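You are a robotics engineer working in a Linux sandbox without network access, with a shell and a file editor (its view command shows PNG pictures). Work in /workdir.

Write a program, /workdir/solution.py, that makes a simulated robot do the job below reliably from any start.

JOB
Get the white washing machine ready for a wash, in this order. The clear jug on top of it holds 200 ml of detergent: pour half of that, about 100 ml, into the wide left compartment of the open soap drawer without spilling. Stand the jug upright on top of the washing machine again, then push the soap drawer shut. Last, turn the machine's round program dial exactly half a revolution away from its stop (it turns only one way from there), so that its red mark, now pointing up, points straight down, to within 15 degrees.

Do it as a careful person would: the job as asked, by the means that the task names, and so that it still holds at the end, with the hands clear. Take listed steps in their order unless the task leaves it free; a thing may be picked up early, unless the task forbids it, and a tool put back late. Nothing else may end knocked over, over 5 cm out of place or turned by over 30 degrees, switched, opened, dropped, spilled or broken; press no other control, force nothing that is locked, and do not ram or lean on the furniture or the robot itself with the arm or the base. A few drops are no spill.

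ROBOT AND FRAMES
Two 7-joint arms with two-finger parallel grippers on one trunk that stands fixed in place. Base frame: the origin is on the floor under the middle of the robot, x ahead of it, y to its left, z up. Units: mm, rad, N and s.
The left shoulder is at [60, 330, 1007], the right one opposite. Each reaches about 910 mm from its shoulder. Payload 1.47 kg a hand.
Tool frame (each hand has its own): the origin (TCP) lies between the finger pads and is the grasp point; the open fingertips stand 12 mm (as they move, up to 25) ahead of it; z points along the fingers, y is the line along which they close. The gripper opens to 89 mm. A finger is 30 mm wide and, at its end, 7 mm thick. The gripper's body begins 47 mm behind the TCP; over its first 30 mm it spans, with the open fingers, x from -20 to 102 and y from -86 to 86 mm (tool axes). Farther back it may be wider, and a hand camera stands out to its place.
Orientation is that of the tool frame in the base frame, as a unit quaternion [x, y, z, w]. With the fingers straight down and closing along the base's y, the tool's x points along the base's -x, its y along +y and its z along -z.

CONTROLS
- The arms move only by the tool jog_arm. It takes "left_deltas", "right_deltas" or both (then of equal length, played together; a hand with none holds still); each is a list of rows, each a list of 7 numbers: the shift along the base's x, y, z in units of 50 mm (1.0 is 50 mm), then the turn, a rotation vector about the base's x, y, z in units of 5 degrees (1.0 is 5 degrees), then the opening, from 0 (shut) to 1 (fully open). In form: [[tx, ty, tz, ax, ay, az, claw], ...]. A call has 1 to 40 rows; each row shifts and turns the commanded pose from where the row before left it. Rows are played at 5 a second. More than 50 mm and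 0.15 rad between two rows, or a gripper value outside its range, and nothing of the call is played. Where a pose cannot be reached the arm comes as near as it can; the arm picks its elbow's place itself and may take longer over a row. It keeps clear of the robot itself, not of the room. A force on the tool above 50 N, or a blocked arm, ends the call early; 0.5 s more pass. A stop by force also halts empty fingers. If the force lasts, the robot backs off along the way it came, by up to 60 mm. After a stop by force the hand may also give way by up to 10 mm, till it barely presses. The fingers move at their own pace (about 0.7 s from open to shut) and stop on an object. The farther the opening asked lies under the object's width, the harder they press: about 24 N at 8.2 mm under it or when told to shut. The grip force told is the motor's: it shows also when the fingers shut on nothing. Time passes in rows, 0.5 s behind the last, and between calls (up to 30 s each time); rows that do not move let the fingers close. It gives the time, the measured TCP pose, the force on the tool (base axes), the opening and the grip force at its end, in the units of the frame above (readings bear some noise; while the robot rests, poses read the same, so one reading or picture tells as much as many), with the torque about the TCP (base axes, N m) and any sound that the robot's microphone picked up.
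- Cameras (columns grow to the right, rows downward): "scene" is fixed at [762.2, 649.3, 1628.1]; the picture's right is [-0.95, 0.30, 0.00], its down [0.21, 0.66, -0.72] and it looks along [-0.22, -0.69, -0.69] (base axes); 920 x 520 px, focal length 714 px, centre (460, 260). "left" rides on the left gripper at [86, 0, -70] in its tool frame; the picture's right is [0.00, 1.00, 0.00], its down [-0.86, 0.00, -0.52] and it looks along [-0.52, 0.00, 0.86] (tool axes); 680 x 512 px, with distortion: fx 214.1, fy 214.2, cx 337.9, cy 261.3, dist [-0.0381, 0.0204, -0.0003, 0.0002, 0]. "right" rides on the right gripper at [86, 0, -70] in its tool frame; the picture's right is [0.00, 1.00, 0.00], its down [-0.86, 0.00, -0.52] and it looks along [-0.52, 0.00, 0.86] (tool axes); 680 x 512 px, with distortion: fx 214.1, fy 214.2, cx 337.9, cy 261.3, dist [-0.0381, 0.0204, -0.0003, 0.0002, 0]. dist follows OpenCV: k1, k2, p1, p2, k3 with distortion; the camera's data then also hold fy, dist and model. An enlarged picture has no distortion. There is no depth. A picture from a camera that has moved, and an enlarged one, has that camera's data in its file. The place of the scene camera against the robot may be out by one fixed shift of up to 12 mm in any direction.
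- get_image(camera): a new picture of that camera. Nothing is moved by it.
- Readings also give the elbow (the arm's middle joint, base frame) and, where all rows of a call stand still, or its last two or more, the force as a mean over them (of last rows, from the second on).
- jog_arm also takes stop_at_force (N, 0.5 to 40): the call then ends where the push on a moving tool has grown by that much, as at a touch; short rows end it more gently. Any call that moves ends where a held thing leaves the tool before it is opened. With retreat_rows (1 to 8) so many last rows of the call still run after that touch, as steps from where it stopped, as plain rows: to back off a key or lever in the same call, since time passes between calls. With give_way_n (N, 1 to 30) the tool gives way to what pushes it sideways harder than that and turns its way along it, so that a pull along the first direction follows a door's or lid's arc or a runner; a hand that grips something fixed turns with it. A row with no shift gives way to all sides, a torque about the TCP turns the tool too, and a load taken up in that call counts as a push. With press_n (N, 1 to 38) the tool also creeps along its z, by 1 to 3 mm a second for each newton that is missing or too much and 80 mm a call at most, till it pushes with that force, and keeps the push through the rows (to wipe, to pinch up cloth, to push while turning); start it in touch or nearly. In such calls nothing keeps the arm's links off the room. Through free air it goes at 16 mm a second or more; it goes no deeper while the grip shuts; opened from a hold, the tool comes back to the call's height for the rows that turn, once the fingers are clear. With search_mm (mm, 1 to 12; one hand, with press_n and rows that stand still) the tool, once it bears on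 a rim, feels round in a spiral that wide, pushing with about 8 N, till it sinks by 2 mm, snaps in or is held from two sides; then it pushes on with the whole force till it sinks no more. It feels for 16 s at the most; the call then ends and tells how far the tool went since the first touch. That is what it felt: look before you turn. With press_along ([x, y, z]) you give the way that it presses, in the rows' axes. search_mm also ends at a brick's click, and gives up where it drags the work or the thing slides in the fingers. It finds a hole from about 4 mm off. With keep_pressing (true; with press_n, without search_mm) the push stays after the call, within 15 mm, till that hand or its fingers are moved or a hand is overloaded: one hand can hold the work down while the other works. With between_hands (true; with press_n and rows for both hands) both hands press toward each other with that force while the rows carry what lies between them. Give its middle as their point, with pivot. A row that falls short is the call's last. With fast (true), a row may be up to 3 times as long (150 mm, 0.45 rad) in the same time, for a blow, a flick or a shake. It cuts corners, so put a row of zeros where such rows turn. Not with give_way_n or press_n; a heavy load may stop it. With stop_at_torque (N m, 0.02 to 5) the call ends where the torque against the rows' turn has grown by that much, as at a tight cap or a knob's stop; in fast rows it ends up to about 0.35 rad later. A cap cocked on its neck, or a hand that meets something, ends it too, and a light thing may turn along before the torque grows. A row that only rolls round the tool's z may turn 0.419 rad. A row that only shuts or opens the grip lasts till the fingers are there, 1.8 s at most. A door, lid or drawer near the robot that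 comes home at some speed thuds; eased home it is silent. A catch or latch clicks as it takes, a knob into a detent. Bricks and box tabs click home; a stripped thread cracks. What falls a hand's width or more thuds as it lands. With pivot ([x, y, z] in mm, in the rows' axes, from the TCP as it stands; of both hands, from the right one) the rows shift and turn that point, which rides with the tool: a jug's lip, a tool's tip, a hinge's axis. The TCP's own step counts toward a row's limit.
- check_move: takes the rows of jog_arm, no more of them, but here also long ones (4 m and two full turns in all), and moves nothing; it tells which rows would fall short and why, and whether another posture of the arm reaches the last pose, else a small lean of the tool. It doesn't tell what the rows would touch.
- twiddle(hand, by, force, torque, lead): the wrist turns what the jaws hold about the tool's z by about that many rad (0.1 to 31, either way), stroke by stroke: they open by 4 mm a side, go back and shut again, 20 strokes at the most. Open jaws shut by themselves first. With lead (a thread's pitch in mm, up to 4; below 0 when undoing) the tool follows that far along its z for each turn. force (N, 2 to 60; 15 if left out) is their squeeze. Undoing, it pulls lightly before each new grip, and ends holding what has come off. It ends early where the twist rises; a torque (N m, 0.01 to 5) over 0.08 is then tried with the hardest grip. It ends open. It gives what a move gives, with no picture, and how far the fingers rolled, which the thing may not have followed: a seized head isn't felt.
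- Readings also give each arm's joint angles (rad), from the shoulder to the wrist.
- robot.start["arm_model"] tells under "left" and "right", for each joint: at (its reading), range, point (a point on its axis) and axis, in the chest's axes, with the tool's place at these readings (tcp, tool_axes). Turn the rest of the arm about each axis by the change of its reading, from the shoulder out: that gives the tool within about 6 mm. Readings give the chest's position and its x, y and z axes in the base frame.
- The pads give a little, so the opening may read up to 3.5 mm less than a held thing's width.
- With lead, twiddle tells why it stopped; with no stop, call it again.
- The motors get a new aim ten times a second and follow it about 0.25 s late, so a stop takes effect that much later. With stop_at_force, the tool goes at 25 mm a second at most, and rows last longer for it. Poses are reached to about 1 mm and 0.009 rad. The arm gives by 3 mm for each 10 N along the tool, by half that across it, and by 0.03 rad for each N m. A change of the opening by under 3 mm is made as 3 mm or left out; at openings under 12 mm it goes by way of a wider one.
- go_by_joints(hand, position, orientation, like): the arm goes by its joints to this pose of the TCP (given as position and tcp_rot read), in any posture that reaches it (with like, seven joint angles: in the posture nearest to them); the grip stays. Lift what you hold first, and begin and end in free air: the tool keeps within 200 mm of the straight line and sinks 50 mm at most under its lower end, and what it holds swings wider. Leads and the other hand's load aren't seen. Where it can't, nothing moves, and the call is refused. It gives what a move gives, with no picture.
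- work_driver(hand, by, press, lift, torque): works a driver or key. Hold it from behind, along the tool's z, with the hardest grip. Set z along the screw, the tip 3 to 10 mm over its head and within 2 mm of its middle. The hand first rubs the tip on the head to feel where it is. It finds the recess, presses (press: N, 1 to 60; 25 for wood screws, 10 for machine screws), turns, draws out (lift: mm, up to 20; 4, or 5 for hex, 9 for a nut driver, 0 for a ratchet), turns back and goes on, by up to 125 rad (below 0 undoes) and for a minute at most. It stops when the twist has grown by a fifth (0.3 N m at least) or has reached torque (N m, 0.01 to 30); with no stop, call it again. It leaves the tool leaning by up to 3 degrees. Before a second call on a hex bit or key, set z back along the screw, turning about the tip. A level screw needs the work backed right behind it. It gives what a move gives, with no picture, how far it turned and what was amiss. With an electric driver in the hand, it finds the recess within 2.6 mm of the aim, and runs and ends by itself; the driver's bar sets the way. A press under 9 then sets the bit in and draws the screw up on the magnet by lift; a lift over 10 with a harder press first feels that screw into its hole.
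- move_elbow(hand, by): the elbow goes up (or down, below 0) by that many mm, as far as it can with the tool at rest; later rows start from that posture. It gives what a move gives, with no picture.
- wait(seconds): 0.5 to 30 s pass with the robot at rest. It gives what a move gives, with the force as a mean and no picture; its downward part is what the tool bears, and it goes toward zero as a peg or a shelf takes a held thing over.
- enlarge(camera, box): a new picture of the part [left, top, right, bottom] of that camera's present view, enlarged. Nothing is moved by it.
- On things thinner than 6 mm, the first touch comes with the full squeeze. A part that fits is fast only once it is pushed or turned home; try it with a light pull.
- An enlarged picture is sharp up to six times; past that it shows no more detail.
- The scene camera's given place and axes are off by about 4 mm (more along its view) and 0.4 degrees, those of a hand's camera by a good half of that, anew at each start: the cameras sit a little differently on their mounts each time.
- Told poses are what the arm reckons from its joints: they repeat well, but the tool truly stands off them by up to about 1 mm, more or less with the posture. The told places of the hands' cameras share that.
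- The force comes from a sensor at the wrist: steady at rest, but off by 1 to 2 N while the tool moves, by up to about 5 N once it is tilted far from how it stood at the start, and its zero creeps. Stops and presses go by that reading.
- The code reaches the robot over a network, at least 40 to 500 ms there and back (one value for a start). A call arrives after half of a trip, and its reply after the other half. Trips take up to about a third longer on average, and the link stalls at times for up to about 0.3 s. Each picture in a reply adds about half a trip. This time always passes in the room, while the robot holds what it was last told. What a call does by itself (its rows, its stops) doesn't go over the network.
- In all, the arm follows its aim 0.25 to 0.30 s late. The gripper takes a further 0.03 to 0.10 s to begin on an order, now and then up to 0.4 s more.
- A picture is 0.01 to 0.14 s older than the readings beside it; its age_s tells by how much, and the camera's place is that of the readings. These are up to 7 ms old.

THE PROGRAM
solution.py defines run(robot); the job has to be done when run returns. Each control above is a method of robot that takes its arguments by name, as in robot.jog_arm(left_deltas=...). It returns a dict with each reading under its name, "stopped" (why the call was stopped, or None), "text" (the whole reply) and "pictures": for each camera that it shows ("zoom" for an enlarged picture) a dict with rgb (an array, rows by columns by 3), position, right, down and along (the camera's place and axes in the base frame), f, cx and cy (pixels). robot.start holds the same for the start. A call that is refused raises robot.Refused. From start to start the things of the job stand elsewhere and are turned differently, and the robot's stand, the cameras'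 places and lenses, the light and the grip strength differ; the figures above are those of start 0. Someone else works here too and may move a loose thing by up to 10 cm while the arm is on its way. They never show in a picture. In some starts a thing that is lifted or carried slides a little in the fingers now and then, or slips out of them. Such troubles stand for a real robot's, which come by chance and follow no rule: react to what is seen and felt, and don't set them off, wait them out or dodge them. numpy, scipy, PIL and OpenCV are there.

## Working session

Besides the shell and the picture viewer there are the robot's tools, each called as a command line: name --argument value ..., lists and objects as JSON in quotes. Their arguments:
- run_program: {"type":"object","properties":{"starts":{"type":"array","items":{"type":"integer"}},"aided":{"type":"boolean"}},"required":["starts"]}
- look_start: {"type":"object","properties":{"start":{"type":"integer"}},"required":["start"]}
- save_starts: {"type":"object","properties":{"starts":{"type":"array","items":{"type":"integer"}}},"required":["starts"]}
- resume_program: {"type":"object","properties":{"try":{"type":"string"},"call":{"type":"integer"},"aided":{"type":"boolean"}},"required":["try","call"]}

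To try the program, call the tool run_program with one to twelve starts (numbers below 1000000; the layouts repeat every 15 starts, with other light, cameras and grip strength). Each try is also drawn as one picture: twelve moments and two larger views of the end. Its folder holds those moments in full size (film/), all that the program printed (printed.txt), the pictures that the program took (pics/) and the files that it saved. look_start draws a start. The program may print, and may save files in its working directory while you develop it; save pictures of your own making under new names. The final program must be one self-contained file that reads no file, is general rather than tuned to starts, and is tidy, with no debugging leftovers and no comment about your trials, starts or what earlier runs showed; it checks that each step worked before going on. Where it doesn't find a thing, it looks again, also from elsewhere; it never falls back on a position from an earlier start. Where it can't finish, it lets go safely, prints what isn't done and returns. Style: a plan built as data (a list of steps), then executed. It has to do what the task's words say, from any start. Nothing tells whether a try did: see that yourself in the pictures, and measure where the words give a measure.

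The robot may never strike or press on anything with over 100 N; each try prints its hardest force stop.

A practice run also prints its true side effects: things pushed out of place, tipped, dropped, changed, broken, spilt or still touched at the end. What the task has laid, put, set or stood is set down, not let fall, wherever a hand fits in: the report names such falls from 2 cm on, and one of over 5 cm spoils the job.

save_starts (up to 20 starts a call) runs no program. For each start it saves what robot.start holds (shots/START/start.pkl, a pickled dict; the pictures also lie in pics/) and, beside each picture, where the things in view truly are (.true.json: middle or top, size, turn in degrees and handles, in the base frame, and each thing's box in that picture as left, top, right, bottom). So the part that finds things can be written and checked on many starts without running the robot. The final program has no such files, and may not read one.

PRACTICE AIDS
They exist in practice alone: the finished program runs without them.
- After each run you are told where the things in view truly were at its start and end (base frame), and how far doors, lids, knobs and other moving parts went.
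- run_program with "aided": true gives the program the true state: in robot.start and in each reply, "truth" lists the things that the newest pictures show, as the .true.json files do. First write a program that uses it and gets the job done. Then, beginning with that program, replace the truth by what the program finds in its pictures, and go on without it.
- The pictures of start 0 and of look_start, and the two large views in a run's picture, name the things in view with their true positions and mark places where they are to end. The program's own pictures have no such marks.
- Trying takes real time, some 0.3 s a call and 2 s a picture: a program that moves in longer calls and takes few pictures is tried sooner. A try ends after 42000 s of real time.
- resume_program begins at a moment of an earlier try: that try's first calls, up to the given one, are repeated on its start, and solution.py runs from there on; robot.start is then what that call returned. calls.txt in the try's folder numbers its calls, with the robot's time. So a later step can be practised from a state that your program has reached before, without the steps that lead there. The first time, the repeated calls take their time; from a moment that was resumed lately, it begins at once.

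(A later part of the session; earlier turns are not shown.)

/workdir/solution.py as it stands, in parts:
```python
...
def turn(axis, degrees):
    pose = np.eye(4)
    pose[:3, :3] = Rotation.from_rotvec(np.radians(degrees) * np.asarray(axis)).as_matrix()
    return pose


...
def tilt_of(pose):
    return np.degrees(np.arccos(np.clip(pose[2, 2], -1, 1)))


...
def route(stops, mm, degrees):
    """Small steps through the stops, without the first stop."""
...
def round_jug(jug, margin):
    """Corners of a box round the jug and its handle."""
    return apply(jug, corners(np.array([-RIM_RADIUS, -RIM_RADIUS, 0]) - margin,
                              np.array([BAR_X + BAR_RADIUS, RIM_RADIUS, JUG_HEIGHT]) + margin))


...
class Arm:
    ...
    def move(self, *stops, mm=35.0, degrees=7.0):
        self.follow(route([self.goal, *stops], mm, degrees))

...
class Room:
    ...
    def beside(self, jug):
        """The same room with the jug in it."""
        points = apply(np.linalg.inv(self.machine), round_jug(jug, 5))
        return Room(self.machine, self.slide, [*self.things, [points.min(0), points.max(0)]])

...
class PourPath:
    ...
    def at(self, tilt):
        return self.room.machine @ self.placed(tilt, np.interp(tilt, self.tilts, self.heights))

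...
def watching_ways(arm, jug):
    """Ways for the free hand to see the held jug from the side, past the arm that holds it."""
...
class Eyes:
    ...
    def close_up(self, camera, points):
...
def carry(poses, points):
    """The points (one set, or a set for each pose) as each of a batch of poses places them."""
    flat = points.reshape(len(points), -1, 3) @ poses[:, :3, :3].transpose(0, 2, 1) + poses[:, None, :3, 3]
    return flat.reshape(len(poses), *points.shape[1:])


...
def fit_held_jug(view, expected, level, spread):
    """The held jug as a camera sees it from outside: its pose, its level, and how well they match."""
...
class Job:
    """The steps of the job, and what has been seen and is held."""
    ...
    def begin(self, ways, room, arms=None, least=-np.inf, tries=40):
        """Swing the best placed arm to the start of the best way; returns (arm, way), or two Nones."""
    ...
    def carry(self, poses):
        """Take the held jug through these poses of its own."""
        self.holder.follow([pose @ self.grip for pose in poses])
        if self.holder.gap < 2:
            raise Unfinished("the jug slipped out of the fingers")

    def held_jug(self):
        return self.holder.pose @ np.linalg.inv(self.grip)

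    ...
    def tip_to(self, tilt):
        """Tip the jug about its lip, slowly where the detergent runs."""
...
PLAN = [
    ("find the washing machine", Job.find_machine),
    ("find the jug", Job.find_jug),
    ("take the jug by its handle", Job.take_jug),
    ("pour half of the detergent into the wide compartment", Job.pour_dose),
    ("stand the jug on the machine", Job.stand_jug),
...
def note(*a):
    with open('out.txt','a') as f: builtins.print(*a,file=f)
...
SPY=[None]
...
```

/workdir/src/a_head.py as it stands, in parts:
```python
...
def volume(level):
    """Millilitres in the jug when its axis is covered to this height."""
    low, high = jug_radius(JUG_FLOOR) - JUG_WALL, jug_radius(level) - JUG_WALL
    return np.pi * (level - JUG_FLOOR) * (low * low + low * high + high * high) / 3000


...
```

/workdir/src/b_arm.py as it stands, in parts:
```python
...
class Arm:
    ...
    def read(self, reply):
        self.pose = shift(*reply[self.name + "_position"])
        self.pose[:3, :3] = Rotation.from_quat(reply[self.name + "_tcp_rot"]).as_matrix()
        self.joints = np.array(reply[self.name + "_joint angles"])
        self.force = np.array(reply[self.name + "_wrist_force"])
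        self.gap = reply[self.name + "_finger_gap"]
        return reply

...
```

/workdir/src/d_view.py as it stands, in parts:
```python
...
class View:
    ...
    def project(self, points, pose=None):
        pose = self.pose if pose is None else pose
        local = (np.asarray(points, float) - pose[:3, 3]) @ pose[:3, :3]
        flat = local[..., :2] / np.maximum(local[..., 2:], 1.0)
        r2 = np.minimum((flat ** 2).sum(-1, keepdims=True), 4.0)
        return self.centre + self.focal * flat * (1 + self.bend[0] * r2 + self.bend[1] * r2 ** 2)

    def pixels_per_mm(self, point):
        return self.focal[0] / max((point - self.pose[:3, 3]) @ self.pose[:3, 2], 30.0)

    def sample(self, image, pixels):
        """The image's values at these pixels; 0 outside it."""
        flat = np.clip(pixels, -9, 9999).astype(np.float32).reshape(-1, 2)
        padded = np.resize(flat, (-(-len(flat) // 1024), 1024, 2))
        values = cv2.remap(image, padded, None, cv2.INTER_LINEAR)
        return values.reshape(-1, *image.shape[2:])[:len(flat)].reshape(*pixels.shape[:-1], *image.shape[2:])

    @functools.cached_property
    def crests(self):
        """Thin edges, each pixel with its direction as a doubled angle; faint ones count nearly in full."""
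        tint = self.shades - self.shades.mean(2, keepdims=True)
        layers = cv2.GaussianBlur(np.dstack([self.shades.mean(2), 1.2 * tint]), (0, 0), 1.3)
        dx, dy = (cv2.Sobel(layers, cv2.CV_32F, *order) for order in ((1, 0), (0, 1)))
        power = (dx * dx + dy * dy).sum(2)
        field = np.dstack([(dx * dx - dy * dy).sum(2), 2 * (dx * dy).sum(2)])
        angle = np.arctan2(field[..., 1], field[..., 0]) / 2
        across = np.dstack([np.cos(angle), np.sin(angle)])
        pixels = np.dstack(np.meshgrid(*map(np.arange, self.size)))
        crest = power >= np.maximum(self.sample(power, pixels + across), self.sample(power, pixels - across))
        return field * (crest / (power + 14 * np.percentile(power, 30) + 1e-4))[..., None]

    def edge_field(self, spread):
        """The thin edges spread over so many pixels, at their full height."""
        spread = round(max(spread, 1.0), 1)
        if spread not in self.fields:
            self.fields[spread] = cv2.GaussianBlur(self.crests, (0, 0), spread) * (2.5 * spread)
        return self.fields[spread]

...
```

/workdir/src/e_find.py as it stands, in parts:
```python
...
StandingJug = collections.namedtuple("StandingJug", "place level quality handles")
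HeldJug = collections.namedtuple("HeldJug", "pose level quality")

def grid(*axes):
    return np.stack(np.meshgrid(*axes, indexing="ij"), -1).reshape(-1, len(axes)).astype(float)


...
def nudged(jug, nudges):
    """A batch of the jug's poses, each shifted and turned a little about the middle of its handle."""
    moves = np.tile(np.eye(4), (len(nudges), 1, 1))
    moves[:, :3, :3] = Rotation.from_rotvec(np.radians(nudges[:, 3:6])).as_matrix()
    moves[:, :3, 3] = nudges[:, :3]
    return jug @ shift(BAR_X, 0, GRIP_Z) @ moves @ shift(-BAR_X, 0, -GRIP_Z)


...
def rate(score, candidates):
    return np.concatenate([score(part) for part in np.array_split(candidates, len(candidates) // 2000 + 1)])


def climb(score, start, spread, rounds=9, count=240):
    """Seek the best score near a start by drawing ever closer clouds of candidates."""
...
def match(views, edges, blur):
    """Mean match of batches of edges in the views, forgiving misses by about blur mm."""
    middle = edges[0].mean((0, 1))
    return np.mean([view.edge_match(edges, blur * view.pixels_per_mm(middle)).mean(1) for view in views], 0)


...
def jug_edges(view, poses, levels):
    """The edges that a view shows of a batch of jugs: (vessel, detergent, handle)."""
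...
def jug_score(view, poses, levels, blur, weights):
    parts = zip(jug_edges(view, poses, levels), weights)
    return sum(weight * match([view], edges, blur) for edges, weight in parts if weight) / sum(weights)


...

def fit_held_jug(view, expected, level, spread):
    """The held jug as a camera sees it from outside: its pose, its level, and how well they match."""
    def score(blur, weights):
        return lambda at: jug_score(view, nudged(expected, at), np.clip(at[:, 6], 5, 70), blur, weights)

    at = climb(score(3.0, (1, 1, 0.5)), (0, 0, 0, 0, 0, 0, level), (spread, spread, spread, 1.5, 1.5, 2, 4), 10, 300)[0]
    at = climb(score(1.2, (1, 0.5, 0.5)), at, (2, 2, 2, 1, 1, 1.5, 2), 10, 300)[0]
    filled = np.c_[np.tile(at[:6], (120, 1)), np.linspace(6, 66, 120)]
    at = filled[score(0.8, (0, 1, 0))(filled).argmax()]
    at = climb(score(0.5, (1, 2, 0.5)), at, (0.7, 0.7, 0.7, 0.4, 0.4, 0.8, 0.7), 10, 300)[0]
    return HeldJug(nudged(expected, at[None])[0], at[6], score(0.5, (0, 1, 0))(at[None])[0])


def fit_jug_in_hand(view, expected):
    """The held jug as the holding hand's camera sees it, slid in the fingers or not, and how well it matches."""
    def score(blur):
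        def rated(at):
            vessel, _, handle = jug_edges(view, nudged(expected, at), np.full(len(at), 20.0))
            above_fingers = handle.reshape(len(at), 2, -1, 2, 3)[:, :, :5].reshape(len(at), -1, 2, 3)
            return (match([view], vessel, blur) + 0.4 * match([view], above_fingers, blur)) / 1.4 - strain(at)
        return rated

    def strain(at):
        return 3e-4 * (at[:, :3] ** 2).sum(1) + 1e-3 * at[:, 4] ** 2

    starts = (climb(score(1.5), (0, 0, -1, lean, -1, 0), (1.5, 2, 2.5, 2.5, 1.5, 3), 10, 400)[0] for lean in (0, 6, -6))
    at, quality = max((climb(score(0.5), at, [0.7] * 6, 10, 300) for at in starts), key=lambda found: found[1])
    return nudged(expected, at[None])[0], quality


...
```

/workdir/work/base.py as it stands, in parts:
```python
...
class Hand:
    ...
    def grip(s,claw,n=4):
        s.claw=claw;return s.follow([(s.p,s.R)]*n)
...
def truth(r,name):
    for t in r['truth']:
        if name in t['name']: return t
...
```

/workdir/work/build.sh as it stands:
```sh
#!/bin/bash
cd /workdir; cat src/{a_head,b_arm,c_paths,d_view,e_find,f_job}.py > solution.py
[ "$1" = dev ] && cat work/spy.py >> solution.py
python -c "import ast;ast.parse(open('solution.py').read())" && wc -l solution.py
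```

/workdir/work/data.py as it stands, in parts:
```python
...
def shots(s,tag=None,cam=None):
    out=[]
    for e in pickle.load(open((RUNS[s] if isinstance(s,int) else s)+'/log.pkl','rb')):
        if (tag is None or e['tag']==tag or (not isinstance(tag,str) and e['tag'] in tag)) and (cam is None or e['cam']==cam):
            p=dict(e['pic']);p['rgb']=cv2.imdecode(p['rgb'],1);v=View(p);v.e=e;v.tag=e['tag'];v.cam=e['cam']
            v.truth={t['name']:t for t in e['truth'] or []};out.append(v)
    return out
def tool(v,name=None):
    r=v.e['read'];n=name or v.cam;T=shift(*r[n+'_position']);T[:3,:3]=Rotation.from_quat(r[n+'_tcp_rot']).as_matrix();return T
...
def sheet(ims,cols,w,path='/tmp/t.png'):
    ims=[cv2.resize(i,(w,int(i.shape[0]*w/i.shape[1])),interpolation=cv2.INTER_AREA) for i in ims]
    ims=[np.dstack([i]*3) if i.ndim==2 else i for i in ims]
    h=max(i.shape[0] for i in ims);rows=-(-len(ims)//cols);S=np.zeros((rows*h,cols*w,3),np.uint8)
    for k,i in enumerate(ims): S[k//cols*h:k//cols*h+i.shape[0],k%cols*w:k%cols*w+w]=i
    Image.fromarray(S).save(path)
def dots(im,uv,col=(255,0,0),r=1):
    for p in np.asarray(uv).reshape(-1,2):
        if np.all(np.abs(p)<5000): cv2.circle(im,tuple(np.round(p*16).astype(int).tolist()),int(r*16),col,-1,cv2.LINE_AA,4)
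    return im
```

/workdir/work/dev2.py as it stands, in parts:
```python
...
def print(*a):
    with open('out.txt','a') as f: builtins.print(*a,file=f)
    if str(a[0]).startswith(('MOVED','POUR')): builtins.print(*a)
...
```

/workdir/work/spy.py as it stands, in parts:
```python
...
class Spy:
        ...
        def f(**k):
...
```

View /tmp/t.png

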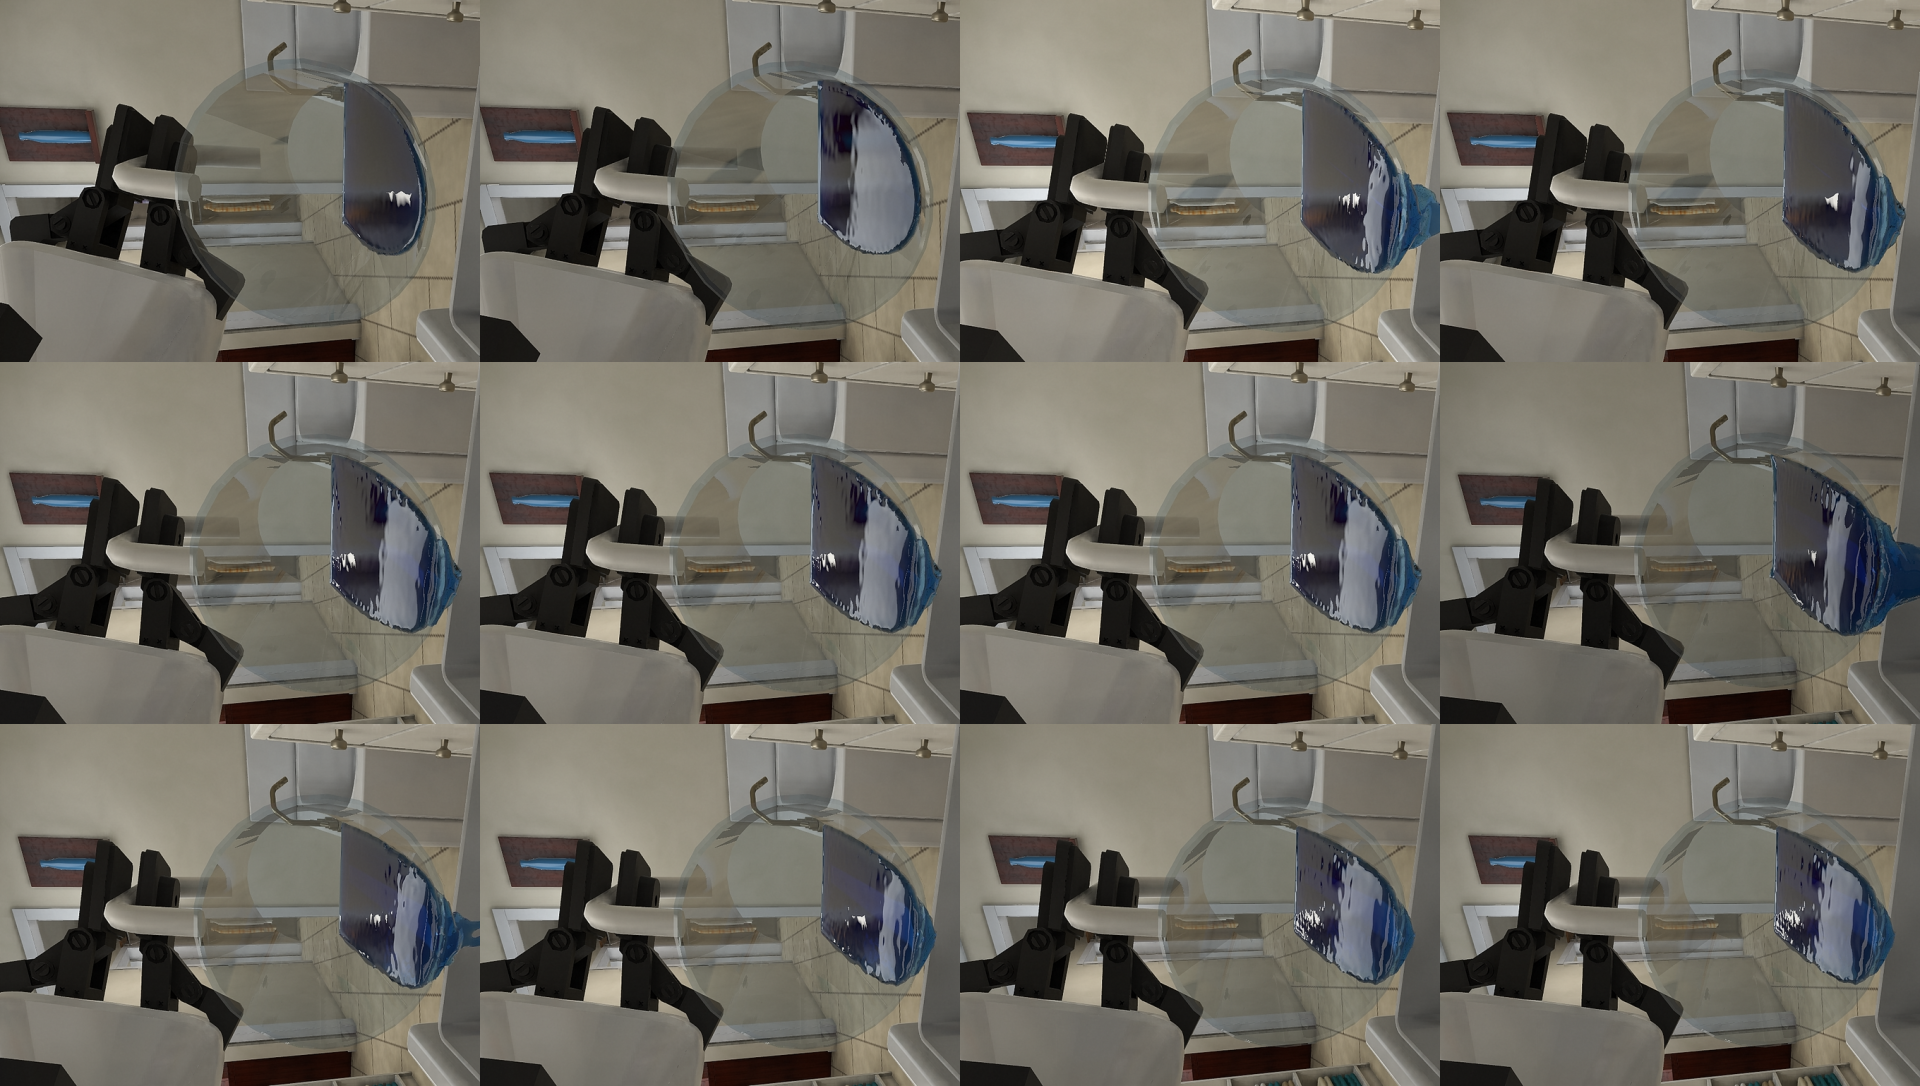

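```bash
cd /workdir; grep -n -i "tilt" runs/013_start1/solution.py | sed -n '1,60p' | cut -c1-200 | tail -22; grep -h "tip\|ml" runs/013_start1/printed.txt runs/013_start1/out.txt 2>/dev/null | head -12 | cut -c1-200; grep -n "tip_to\|look_at_level" runs/016_start7/out.txt | cut -c1-140; ls -la --time-style=full-iso runs/019_start1 | head
```

```text
71:def tilt_of(pose):
304:GRIP_Z, CARRY_LIFT, LAST_TILT = 95.0, 50.0, 86.0
337:        self.tilts = np.arange(0.0, LAST_TILT + 1, 2)
339:        for tilt in self.tilts:
340:            skin = apply(self.placed(tilt, 0.0), JUG_SKIN)[:, None]
343:        margin = np.interp(self.tilts, (0, 50, 66), (TOP_Z + CARRY_LIFT + JUG_HEIGHT - heights[0], 25, 0))
346:    def placed(self, tilt, height):
347:        return shift(*self.spot[:2], height) @ turn(Z, self.bearing) @ turn(Y, -tilt) @ shift(*-LIP)
349:    def at(self, tilt):
350:        return self.room.machine @ self.placed(tilt, np.interp(tilt, self.tilts, self.heights))
354:        return [self.at(tilt) for tilt in np.linspace(first, last, count + 1)[1:]]
368:            carried = route([jug, shift(z=CARRY_LIFT) @ jug, pour.at(0)], 30, 8) + pour.between(0, LAST_TILT, 8)
484:    return shift(*t['centre'])@turn(Z,t['yaw'])@turn(Y,-t['tilt'])@shift(-23,0,-75)
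556:        print(f"{tag:9s} t={robot.last['time_s']:.0f} off {d.round(0)} tilt {t['tilt']}/{tilt_of(nom):.1f} yaw {t['yaw']}/{yaw_of(nom):.0f} gap {a.gap} grip {robot.last[a.name+'_grip_force']} F {a
561:    w0=weigh(robot,a);nom=held('up0');shot('scene_up0','scene',jug_box(nom,20));t0=robot.truth['water jug']['tilt']
562:    tilt=76.0
565:        a.follow([p@grip for p in pour.between(58,70,1)+pour.between(70,tilt,0.4)]);robot.wait(seconds=4);held('tmax')
566:        a.follow([p@grip for p in pour.between(tilt,58,1.5)+pour.between(58,0,2.5)])
567:        w=weigh(robot,a);ml=(w[0]-w0[0])/0.0098;robot.extra['ml']=ml;nom=held('up1');shot('scene_up1','scene',jug_box(nom,20));print('POUR',tilt,'ml',round(ml),round(w[1]/0.0098,1))
569:        tilt=min(LAST_TILT,tilt+(100-ml)/11.5)
POUR 76.0 ml 57 5.7
POUR 79.76220053238687 ml 115 4.3
POUR 76.0 ml 57 5.7
POUR 79.76220053238687 ml 115 4.3
26: 32 t56 look_at_level  203.03 TRUE [400.0, 130.0, 970.0] -179.0 tilt 4
27: 34 t68 tip_to (76.36) None 
28: 37 t82 tip_to (0.00) None 
31: 41 t91 look_at_level  159.04 TRUE [401.0, 133.0, 969.0] -178.0 tilt 6
32: 43 t104 tip_to (80.75) None 
33: 46 t120 tip_to (0.00) None 
36: 50 t129 look_at_level  76.67 TRUE [402.0, 132.0, 974.0] -180.0 tilt 5
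total 18892
drwxr-xr-x  4 agent agent     4096 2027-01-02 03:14:51.768004880 +0000 .
drwxr-xr-x 33 agent agent     4096 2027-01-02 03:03:39.287980302 +0000 ..
-rw-r--r--  1 agent agent     1642 1970-01-01 00:00:00.000000000 +0000 calls.txt
drwxr-xr-x  2 agent agent     4096 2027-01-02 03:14:51.696004878 +0000 film
-rw-r--r--  1 agent agent  1435915 1970-01-01 00:00:00.000000000 +0000 film.png
-rw-r--r--  1 agent agent 17812488 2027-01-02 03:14:27.060003977 +0000 log.pkl
-rw-r--r--  1 agent agent     2546 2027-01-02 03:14:27.045858569 +0000 out.txt
drwxr-xr-x  2 agent agent     4096 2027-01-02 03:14:14.084003503 +0000 pics
-rw-r--r--  1 agent agent       66 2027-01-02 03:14:27.045858569 +0000 printed.txt
```

```bash
cd /workdir; for d in runs/01[2-9]*; do echo $d $(stat -c %y $d/out.txt 2>/dev/null | cut -c12-19) $(stat -c %y $d/film.png | cut -c12-19) $(stat -c %w $d | cut -c12-19); done; for s in runs/01[23]_start*; do echo $s $(grep -h "POUR\|tmax" $s/printed.txt | sed -E 's/.*tilt ([0-9]+\/[0-9.]+).*/T\1/; s/POUR [0-9.]+ ml ([0-9-]+).*/=\1/' | tr '\n' ' '); done
```

```text
runs/012_start3 01:03:36 00:00:00 22:11:50
runs/012_start4 01:03:36 00:00:00 22:11:50
runs/013_start1 23:47:54 00:00:00 22:39:38
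runs/013_start10 23:56:17 00:00:00 22:38:53
runs/013_start11 00:07:20 00:00:00 22:38:51
runs/013_start12 23:55:46 00:00:00 22:38:52
runs/013_start13 23:51:25 00:00:00 22:38:05
runs/013_start14 23:55:25 00:00:00 22:38:52
runs/013_start2 00:00:18 00:00:00 22:39:37
runs/013_start5 23:58:12 00:00:00 22:39:36
runs/013_start6 23:49:19 00:00:00 22:38:04
runs/013_start7 23:06:17 00:00:00 22:39:38
runs/013_start8 23:51:31 00:00:00 22:38:05
runs/013_start9 23:56:24 00:00:00 22:38:05
runs/014_start9 00:00:00 00:14:55
runs/015_start9 00:00:00 00:55:43
runs/016_start0 01:54:21 00:00:00 01:44:27
runs/016_start7 01:59:53 00:00:00 01:44:27
runs/017_start0 00:00:00 02:03:20
runs/018_start0 02:40:45 00:00:00 02:19:51
runs/019_start1 03:14:27 00:00:00 03:03:39
runs/012_start3 T77/76.1 =38 T82/81.3 =119
runs/012_start4 T77/76.0 =66 T80/79.1 =87 T81/80.2 =98
runs/013_start1 =57 =115
runs/013_start10 =42 =121
runs/013_start11 =35 =88 =116
runs/013_start12 =35 =120
runs/013_start13 =55 =106
runs/013_start14 =40 =115
runs/013_start2 =30 =105
runs/013_start5 =27 =108
runs/013_start6 =42 =111
runs/013_start7 =85 =103
runs/013_start8 =29 =108
runs/013_start9 =29 =111
```

```bash
cd /workdir; cat > work/x2.py <<'E'

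def exp_pour(self):
    self.carry(route([self.held_jug(), self.pour.at(0)], 15, 4))
    self.tilt = 0.0
    a=self.holder;watcher=a.other
    _, watch = self.begin(watching_ways(watcher, self.held_jug()), self.room.beside(self.held_jug()), [watcher], tries=20)
    def look():
        jug=self.held_jug();around=round_jug(jug,15)
        self.eyes.close_up('scene',around);self.eyes.close_up(a.name,round_jug(jug,12))
        watcher.move(watch.stops[1]);fit_held_jug(self.eyes.close_up(watcher.name,around),jug,self.level,4);watcher.move(watch.stops[0])
    def w(n): return [round(self.robot.wait(seconds=0.5)[a.name+'_mean force'][2]/0.0098-w0) for _ in range(n)]
    look()
    roll=7*np.sign(self.grip[1,2])
    for t in (76,78,80,82):
        self.tip_to(t);w0=0;w0=w(1)[0];A=w(2)
        P=self.pour.at(t)
        self.carry(route([P,P@turn(Z,roll)],50,1.4));B=w(4)
        self.eyes.close_up('scene',round_jug(P,15));self.eyes.close_up(a.name,round_jug(self.held_jug(),12))
        self.carry(route([P@turn(Z,roll),P],50,1.4));C=w(3)
        note('STAGE',t,'true',SPY[0].truth['water jug']['tilt'],'reck',round(tilt_of(self.held_jug()),1),A,B,C)
        self.tip_to(0);look()
Job.exp_pour=exp_pour;Job.look=None
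PLAN[3:]=[('x',exp_pour),('s',Job.stand_jug)]
E
work/build.sh dev; cat work/x2.py >> solution.py
```

```text
1271 solution.py
```

run_program --starts '[0,1]' --aided true

```text
start 0: the program ran to its end; ended at 313 s after 140 calls; force stops 0; side effects: none; picture: runs/020_start0/film.png
truly, at the start (base frame, mm): water jug middle [816.0, 8.0, 925.0], turned -177.0 degrees; washing machine soap drawer middle [537.0, 35.0, 770.0], slid to 160.0 (shut 0.0, open 200.0); washing machine top top [895.0, -150.0, 850.0], turned -90.0 degrees; washing machine program dial middle [606.0, -145.0, 776.0], turned to 0.0 degrees (shut 0.0, open 315.0); washing machine power button middle [614.0, -300.0, 760.0], slid to -0.0 (shut 0.0, open 2.0)
truly, at the end (base frame, mm): water jug middle [814.0, 10.0, 925.0], turned -176.0 degrees; washing machine soap drawer middle [537.0, 35.0, 770.0], slid to 160.0 (shut 0.0, open 200.0); washing machine top top [895.0, -150.0, 850.0], turned -90.0 degrees; washing machine program dial middle [606.0, -145.0, 776.0], turned to 0.0 degrees (shut 0.0, open 315.0)
truly, parts that move: washing machine soap drawer slides from 0 (shut) to 200 (open) mm: 160 at the start, 160 to 160 on the way, 160 at the end; washing machine program dial turns from 0 (shut) to 315 (open) degrees: 0 at the start, 0 to 0 on the way, 0 at the end; washing machine power button slides from 0 (shut) to 2 (open) mm: -0 at the start, -0 to -0 on the way, -0 at the end; small spray bottle trigger turns from 0 (shut) to 20 (open) degrees: -0 at the start, -0 to -0 on the way, -0 at the end; towel warmer button slides from 0 (shut) to 3 (open) mm: -0 at the start, -0 to -0 on the way, -0 at the end; washing machine start button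 slides from 0 (shut) to 2 (open) mm: -0 at the start, -0 to -0 on the way, -0 at the end; towel warmer lid turns from 0 (shut) to 95 (open) degrees: -0 at the start, -0 to -0 on the way, -0 at the end
About 95 ml of 200 ml were poured.
The washing machine is ready.

start 1: the program ran to its end; ended at 310 s after 137 calls; force stops 0; side effects: none; picture: runs/020_start1/film.png
truly, at the start (base frame, mm): water jug middle [735.0, 48.0, 925.0], turned 133.0 degrees; washing machine soap drawer middle [537.0, 85.0, 770.0], slid to 160.0 (shut 0.0, open 200.0); washing machine top top [895.0, -100.0, 850.0], turned -90.0 degrees; washing machine program dial middle [606.0, -95.0, 776.0], turned to 0.0 degrees (shut 0.0, open 315.0); washing machine power button middle [614.0, -250.0, 760.0], slid to -0.0 (shut 0.0, open 2.0)
truly, at the end (base frame, mm): water jug middle [734.0, 48.0, 925.0], turned 134.0 degrees; washing machine soap drawer middle [537.0, 85.0, 770.0], slid to 160.0 (shut 0.0, open 200.0); washing machine top top [895.0, -100.0, 850.0], turned -90.0 degrees; washing machine program dial middle [606.0, -95.0, 776.0], turned to 0.0 degrees (shut 0.0, open 315.0)
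truly, parts that move: washing machine soap drawer slides from 0 (shut) to 200 (open) mm: 160 at the start, 160 to 160 on the way, 160 at the end; washing machine program dial turns from 0 (shut) to 315 (open) degrees: 0 at the start, 0 to 0 on the way, 0 at the end; washing machine power button slides from 0 (shut) to 2 (open) mm: -0 at the start, -0 to -0 on the way, -0 at the end; small spray bottle trigger turns from 0 (shut) to 20 (open) degrees: -0 at the start, -0 to -0 on the way, -0 at the end; towel warmer button slides from 0 (shut) to 3 (open) mm: -0 at the start, -0 to -0 on the way, -0 at the end; towel warmer lid turns from 0 (shut) to 95 (open) degrees: -0 at the start, -0 to -0 on the way, -0 at the end; washing machine start button slides from 0 (shut) to 2 (open) mm: -0 at the start, -0 to -0 on the way, -0 at the end
About 134 ml of 201 ml were poured.
The washing machine is ready.
```

```bash
cd /workdir; for r in runs/020*; do grep "STAGE\|fit_held\|fit_jug" $r/out.txt | tail -13 | cut -c1-150; done
```

```text
STAGE 76 true 79 reck 76.0 [0, 2] [67, 82, 84, 83] [49, 48, 47]
 55 t116 fit_held_jug  [471.5  79.  895.1] yaw -179.6 tilt 5.8 ml 140 q0.67 
STAGE 78 true 81 reck 78.1 [12, 17] [63, 67, 68, 71] [35, 37, 37]
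 78 t168 fit_held_jug  [471.9  75.2 893.2] yaw -179.9 tilt 4.9 ml 68 q0.45 
STAGE 80 true 84 reck 80.1 [1, 4] [36, 39, 41, 45] [29, 31, 30]
101 t221 fit_held_jug  [471.3  75.6 894.1] yaw -179.7 tilt 5.5 ml 44 q0.49 
STAGE 82 true 86 reck 81.9 [0, 2] [30, 33, 36, 36] [29, 28, 26]
124 t275 fit_held_jug  [471.5  75.6 894.4] yaw 179.8 tilt 5.7 ml 15 q0.35 
127 t286 fit_jug_in_hand  ([833.2   0.8 878.1] yaw -172.9 tilt 8.6, 0.52) TRUE [811.0, 11.0, 951.0] -172.0 tilt 9
133 t298 fit_jug  [834.8   8.9] ml 263 q0.39 yaw -175.0 h0.88 
134 t298 fit_jug  [842.4  15.8] ml 30 q0.75 yaw -177.0 h0.87 
136 t302 fit_jug  [833.2   7.4] ml 211 q0.50 yaw -176.0 h0.87 
137 t302 fit_jug  [842.1  19. ] ml 2 q0.77 yaw -178.0 h0.90 
 23 t38 fit_jug  [753.9  31.9] ml 202 q0.58 yaw 134.0 h0.70 
 32 t60 fit_held_jug  [534.9 201.7 899.8] yaw 89.2 tilt 1.0 ml 179 q0.48 
STAGE 76 true 77 reck 76.4 [0, 0] [25, 33, 33, 34] [70, 74, 75]
 55 t113 fit_held_jug  [537.3 194.6 899. ] yaw 89.2 tilt 1.4 ml 156 q0.73 
STAGE 78 true 79 reck 77.8 [8, 8] [-18, -19, -19, -19] [12, 11, 11]
 78 t166 fit_held_jug  [535.4 200.9 898.9] yaw 89.1 tilt 0.4 ml 104 q0.55 
STAGE 80 true 81 reck 80.2 [10, 10] [6, 6, 5, 7] [-3, -6, -7]
101 t220 fit_held_jug  [536.8 195.2 898.1] yaw 89.2 tilt 1.4 ml 98 q0.80 
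STAGE 82 true 83 reck 82.0 [9, 9] [40, 41, 39, 42] [11, 11, 11]
124 t276 fit_held_jug  [535.6 200.6 899.1] yaw 89.3 tilt 0.5 ml 55 q0.61 
127 t285 fit_jug_in_hand  ([751.6  28.7 883. ] yaw 132.1 tilt 0.9, 0.54) TRUE [733.0, 47.0, 959.0] 133.0 tilt 1
133 t298 fit_jug  [754.4  32.5] ml 59 q0.58 yaw 134.0 h0.72 
134 t298 fit_jug  [739.4  22.6] ml 77 q0.66 yaw 133.0 h0.69 
```

```bash
cd /workdir; cat > /tmp/a.py <<'E'
exec(open('/workdir/work/data.py').read())
ims=[]
for r in ('020_start0','020_start1'):
    V=[v for v in shots('/workdir/runs/'+r,'exp_pour') if v.cam not in('scene',v.e['extra']['holder'])]
    for v in [V[i] for i in (0,2,4)]:
        e=v.e['extra'];J=tool(v,e['holder'])@np.linalg.inv(e['grip']);f=fit_held_jug(v,J,e['level'],4)
        im=v.rgb.copy()
        for ed,c in zip(jug_edges(v,f.pose[None],np.array([f.level])),((255,0,0),(0,255,0),(255,0,255))): dots(im,v.project(ed.mean(-2)),c,1.2)
        ims.append(im)
sheet(ims,3,640)
E
python /tmp/a.py
```

```text
Traceback (most recent call last):
  File "/tmp/a.py", line 5, in <module>
    for v in [V[i] for i in (0,2,4)]:
              ~^^^
IndexError: list index out of range
```

View /tmp/t.png

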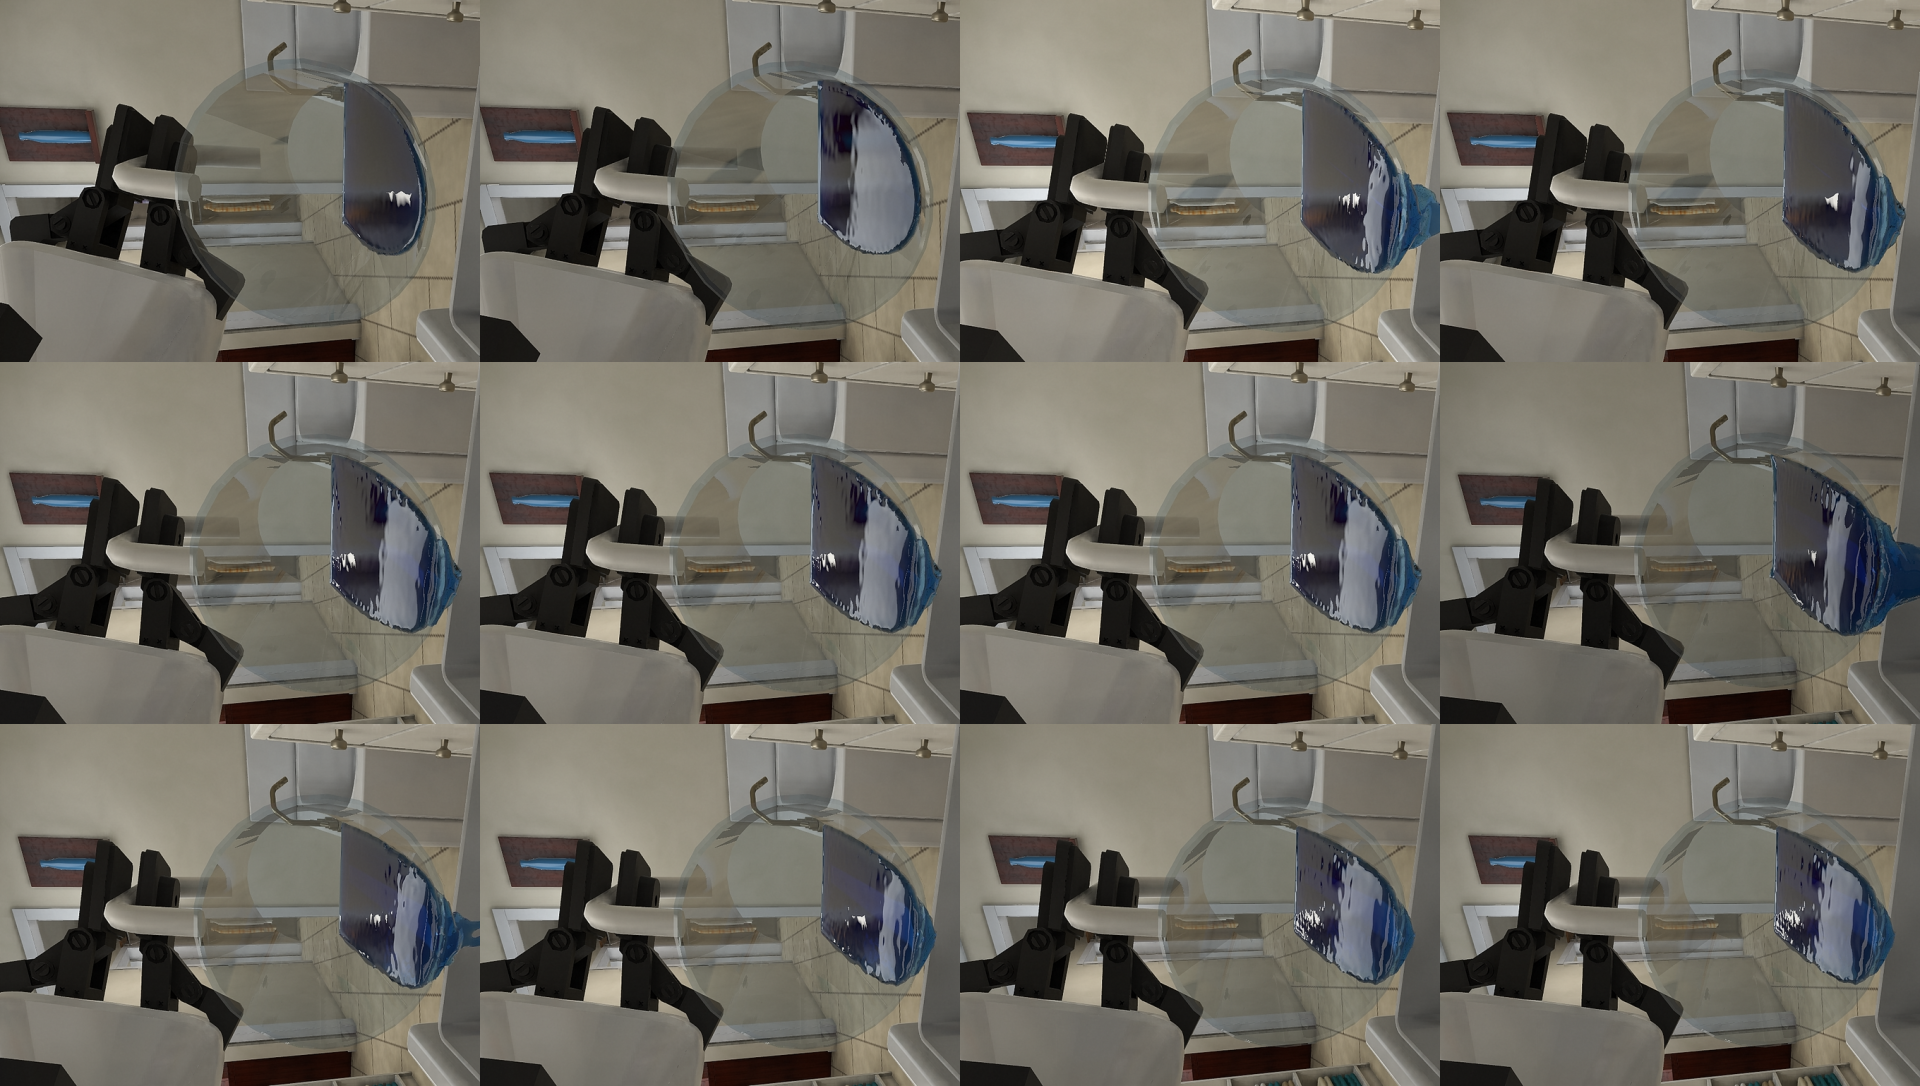

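```bash
cd /workdir; sed -i "s/'exp_pour')/'look')/" /tmp/a.py; python /tmp/a.py
```

```text
(no output)
```

View /tmp/t.png

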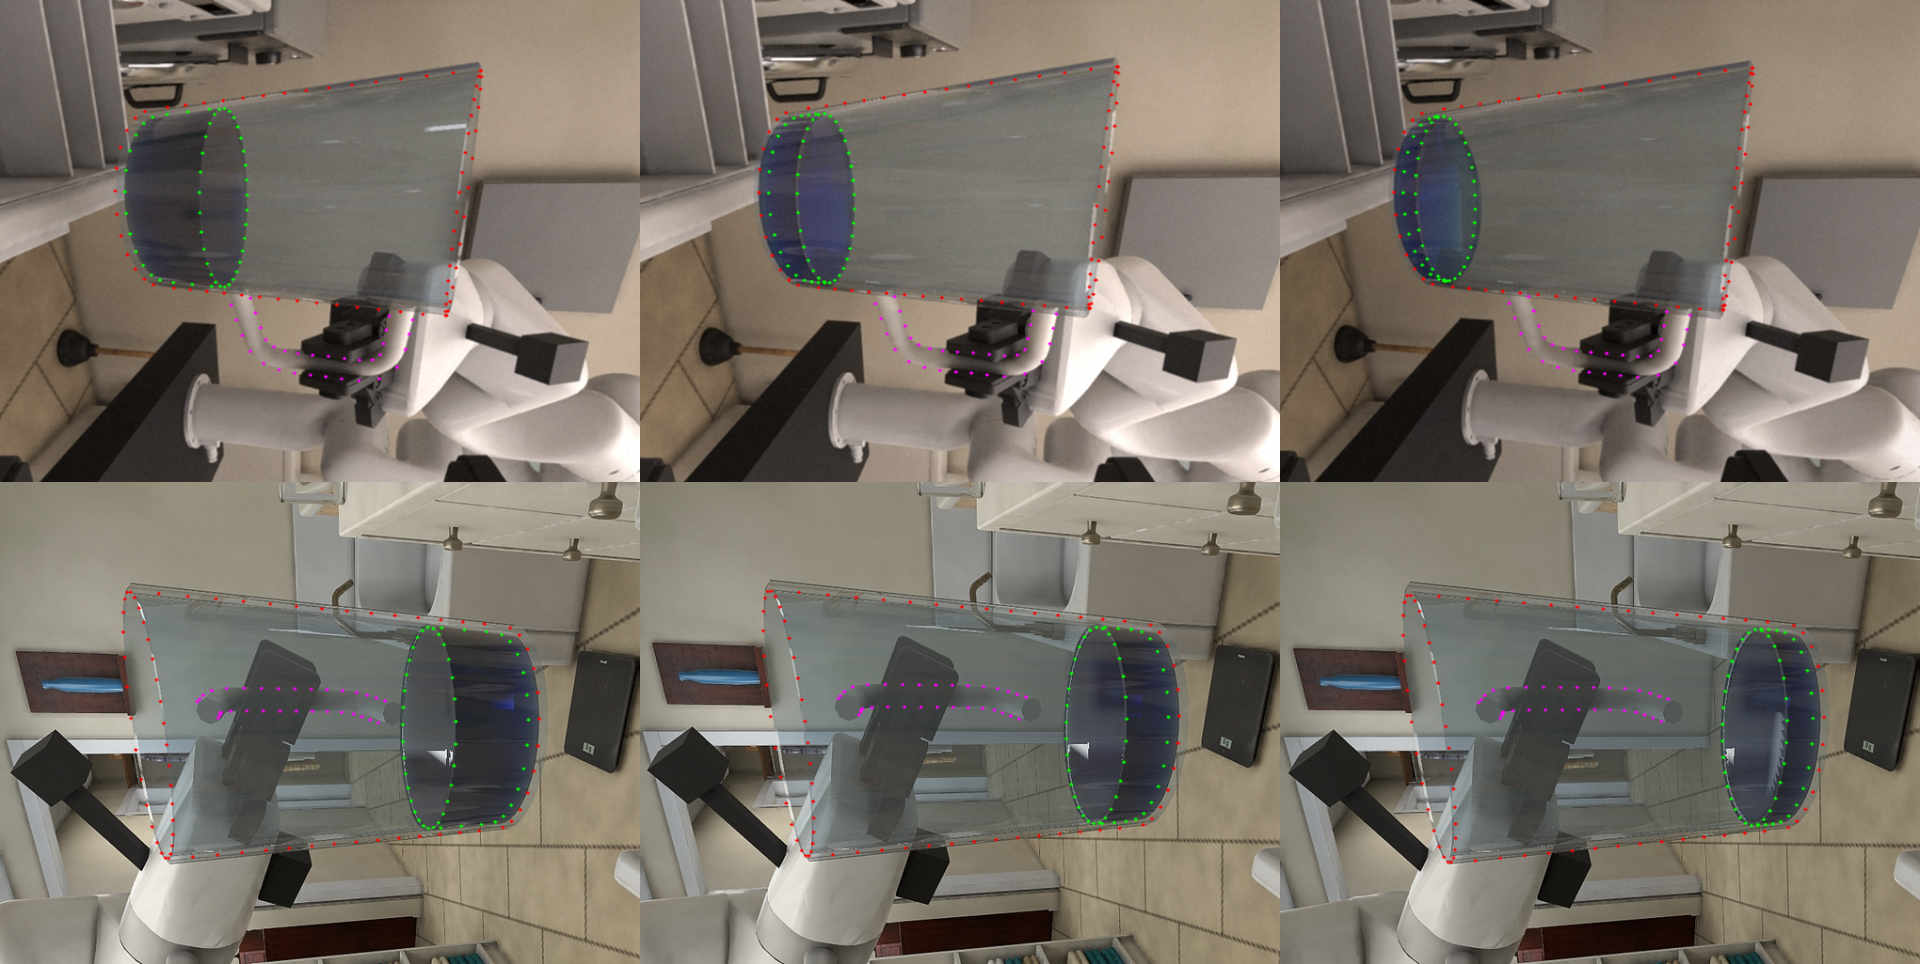

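```bash
cd /workdir; python - <<'E'
import re
p='src/e_find.py';s=open(p).read()
a=s.index('def fit_held_jug');b=s.index('def fit_jug_in_hand')
s=s[:a]+'''def detergent_contrast(view, poses, levels):
    """How much darker and bluer the picture is just inside the detergent's outline than outside, from -1 to 1."""
    edges = jug_edges(view, poses, levels)[1][:, OUTLINE]
    ends = view.project(edges)
    middles, along = ends.mean(-2), ends[..., 1, :] - ends[..., 0, :]
    inward = along[..., ::-1] * (1, -1) / (np.linalg.norm(along, axis=-1, keepdims=True) + 1e-9)
    inward *= np.sign(((middles.mean(1, keepdims=True) - middles) * inward).sum(-1, keepdims=True))
    inward *= 1.3 * view.pixels_per_mm(poses[0, :3, 3])
    inside, outside = (view.sample(view.inkiness, middles + side * inward) for side in (1, -1))
    return np.tanh((inside - outside) / 0.3).mean(1)


def fit_held_jug(view, expected, spread):
    """The held jug as a camera sees it from outside: its pose, its level, and how well they match."""
    def score(blur, contrast=0.4):
        def rated(at):
            poses, levels = nudged(expected, at), np.clip(at[:, 6], 5, 70)
            edges = jug_score(view, poses, levels, blur, (1, 1.5, 0.4))
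            return edges + contrast * detergent_contrast(view, poses, levels)
        return rated

    def outline(blur):
        return lambda at: jug_score(view, nudged(expected, at), np.full(len(at), 20.0), blur, (1, 0, 0.5))

    found = []
    for lean in (0, 6, -6):
        at = climb(outline(2.5), (0, 0, 0, lean, 0, 0, 0), (spread, spread, spread, 2, 1.5, 2, 0), 8)[0]
        moves = grid([0], [0], np.arange(-9, 9.1, 1.0), [0], [0], [0], np.arange(6, 60, 1.0)) + at
        at = moves[rate(score(1.2), moves).argmax()]
        found.append(climb(score(1.0), at, (2, 2, 1.5, 1, 1, 1.5, 1.5), 9))
    at = max(found, key=lambda one: one[1])[0]
    at = climb(score(0.5, 0.1), at, (0.7, 0.7, 0.5, 0.4, 0.4, 0.8, 0.5), 9)[0]
    pose = nudged(expected, at[None])
    return HeldJug(pose[0], at[6], jug_score(view, pose, at[6:], 0.5, (0, 1, 0))[0])


'''+s[b:]
s=s.replace('''HeldJug = collections''','''OUTLINE = np.r_[0:7, 25:50]
HeldJug = collections''')
open(p,'w').write(s)
p='src/d_view.py';s=open(p).read()
s=s.replace('''    def edge_field(self''','''    @functools.cached_property
    def inkiness(self):
        """High where the picture is dark and blue."""
        return cv2.GaussianBlur(self.shades[..., 2] - 2 * self.shades[..., 0], (0, 0), 1.0)

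    def edge_field(self''')
open(p,'w').write(s)
E
cat > work/t_held.py <<'E'
exec(open('/workdir/work/data.py').read())
ims=[]
for r in sys.argv[2:]:
    V=shots('/workdir/runs/'+r,('look','look_at_level'));out=[]
    V=[v for v in V if (v.cam=='scene')==(sys.argv[1]=='s') and v.cam!=v.e['extra']['holder']]
    for v in V:
        t0=time.time()
        e=v.e['extra'];J=tool(v,e['holder'])@np.linalg.inv(e['grip']);f=fit_held_jug(v,J,7 if v.cam=='scene' else 4)
        c=detergent_contrast(v,f.pose[None],np.array([f.level]))[0]
        tw=np.degrees(Rotation.from_matrix((np.linalg.inv(J)@f.pose)[:3,:3]).as_rotvec())
        out.append(f"{volume(f.level):.0f} q{f.quality:.2f} c{c:.2f} ({tw[0]:.1f},{tw[1]:.1f}) T{v.truth.get('water jug',{}).get('tilt')}")
        im=v.rgb.copy()
        for ed,c in zip(jug_edges(v,f.pose[None],np.array([f.level])),((255,0,0),(0,255,0),(255,0,255))): dots(im,v.project(ed.mean(-2)),c,1.2)
        ims.append(im)
    print(r,' | '.join(out),f'{time.time()-t0:.1f}s')
sheet(ims[:16],4,480)
E
python work/t_held.py w 020_start0 020_start1 016_start0 016_start7; cp /tmp/t.png /tmp/w.png;  python work/t_held.py s 020_start0 020_start1 016_start0 016_start7
```

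```text
020_start0 201 q0.71 c0.83 (5.5,-1.4) T6 | 140 q0.67 c0.81 (5.6,-1.7) T6 | 102 q0.63 c0.93 (4.1,-0.8) T9 | 75 q0.60 c0.94 (5.0,-0.4) T9 | 58 q0.52 c0.85 (5.2,-0.7) T9 1.3s
020_start1 203 q0.70 c0.78 (-0.6,-1.3) T1 | 155 q0.71 c0.75 (0.3,-1.0) T1 | 132 q0.74 c0.78 (-0.2,-0.2) T1 | 103 q0.83 c0.79 (1.0,-0.3) T1 | 83 q0.80 c0.80 (0.6,-0.3) T1 1.2s
016_start0 201 q0.69 c0.83 (1.1,-1.0) T2 | 196 q0.69 c0.83 (7.6,-1.9) T7 | 32 q0.67 c0.82 (-0.1,-1.7) T1 1.3s
016_start7 204 q0.57 c0.74 (0.8,-3.5) T4 | 170 q0.56 c0.76 (6.9,-0.6) T6 | 113 q0.54 c0.71 (-5.6,1.1) T5 1.3s
020_start0 210 q0.56 c0.70 (4.4,-2.0) T6 | 149 q0.53 c0.67 (4.6,-1.1) T6 | 79 q0.58 c0.79 (7.0,-2.1) T9 | 88 q0.51 c0.80 (6.8,-1.4) T9 | 19 q0.43 c0.53 (8.6,-2.3) T9 1.3s
020_start1 209 q0.61 c0.89 (-0.8,-0.1) T1 | 160 q0.60 c0.90 (-0.6,-0.2) T1 | 130 q0.62 c0.90 (-0.4,-0.5) T1 | 101 q0.64 c0.91 (0.1,-1.0) T1 | 81 q0.69 c0.93 (0.7,-0.0) T1 1.3s
016_start0 210 q0.53 c0.71 (0.7,0.0) T2 | 210 q0.43 c0.69 (6.0,-1.6) T7 | 45 q0.56 c0.84 (-1.4,0.3) T1 1.2s
016_start7 203 q0.53 c0.62 (2.4,-2.2) T4 | 149 q0.53 c0.57 (4.7,-3.1) T6 | 122 q0.60 c0.66 (-5.9,0.2) T5 1.3s
```

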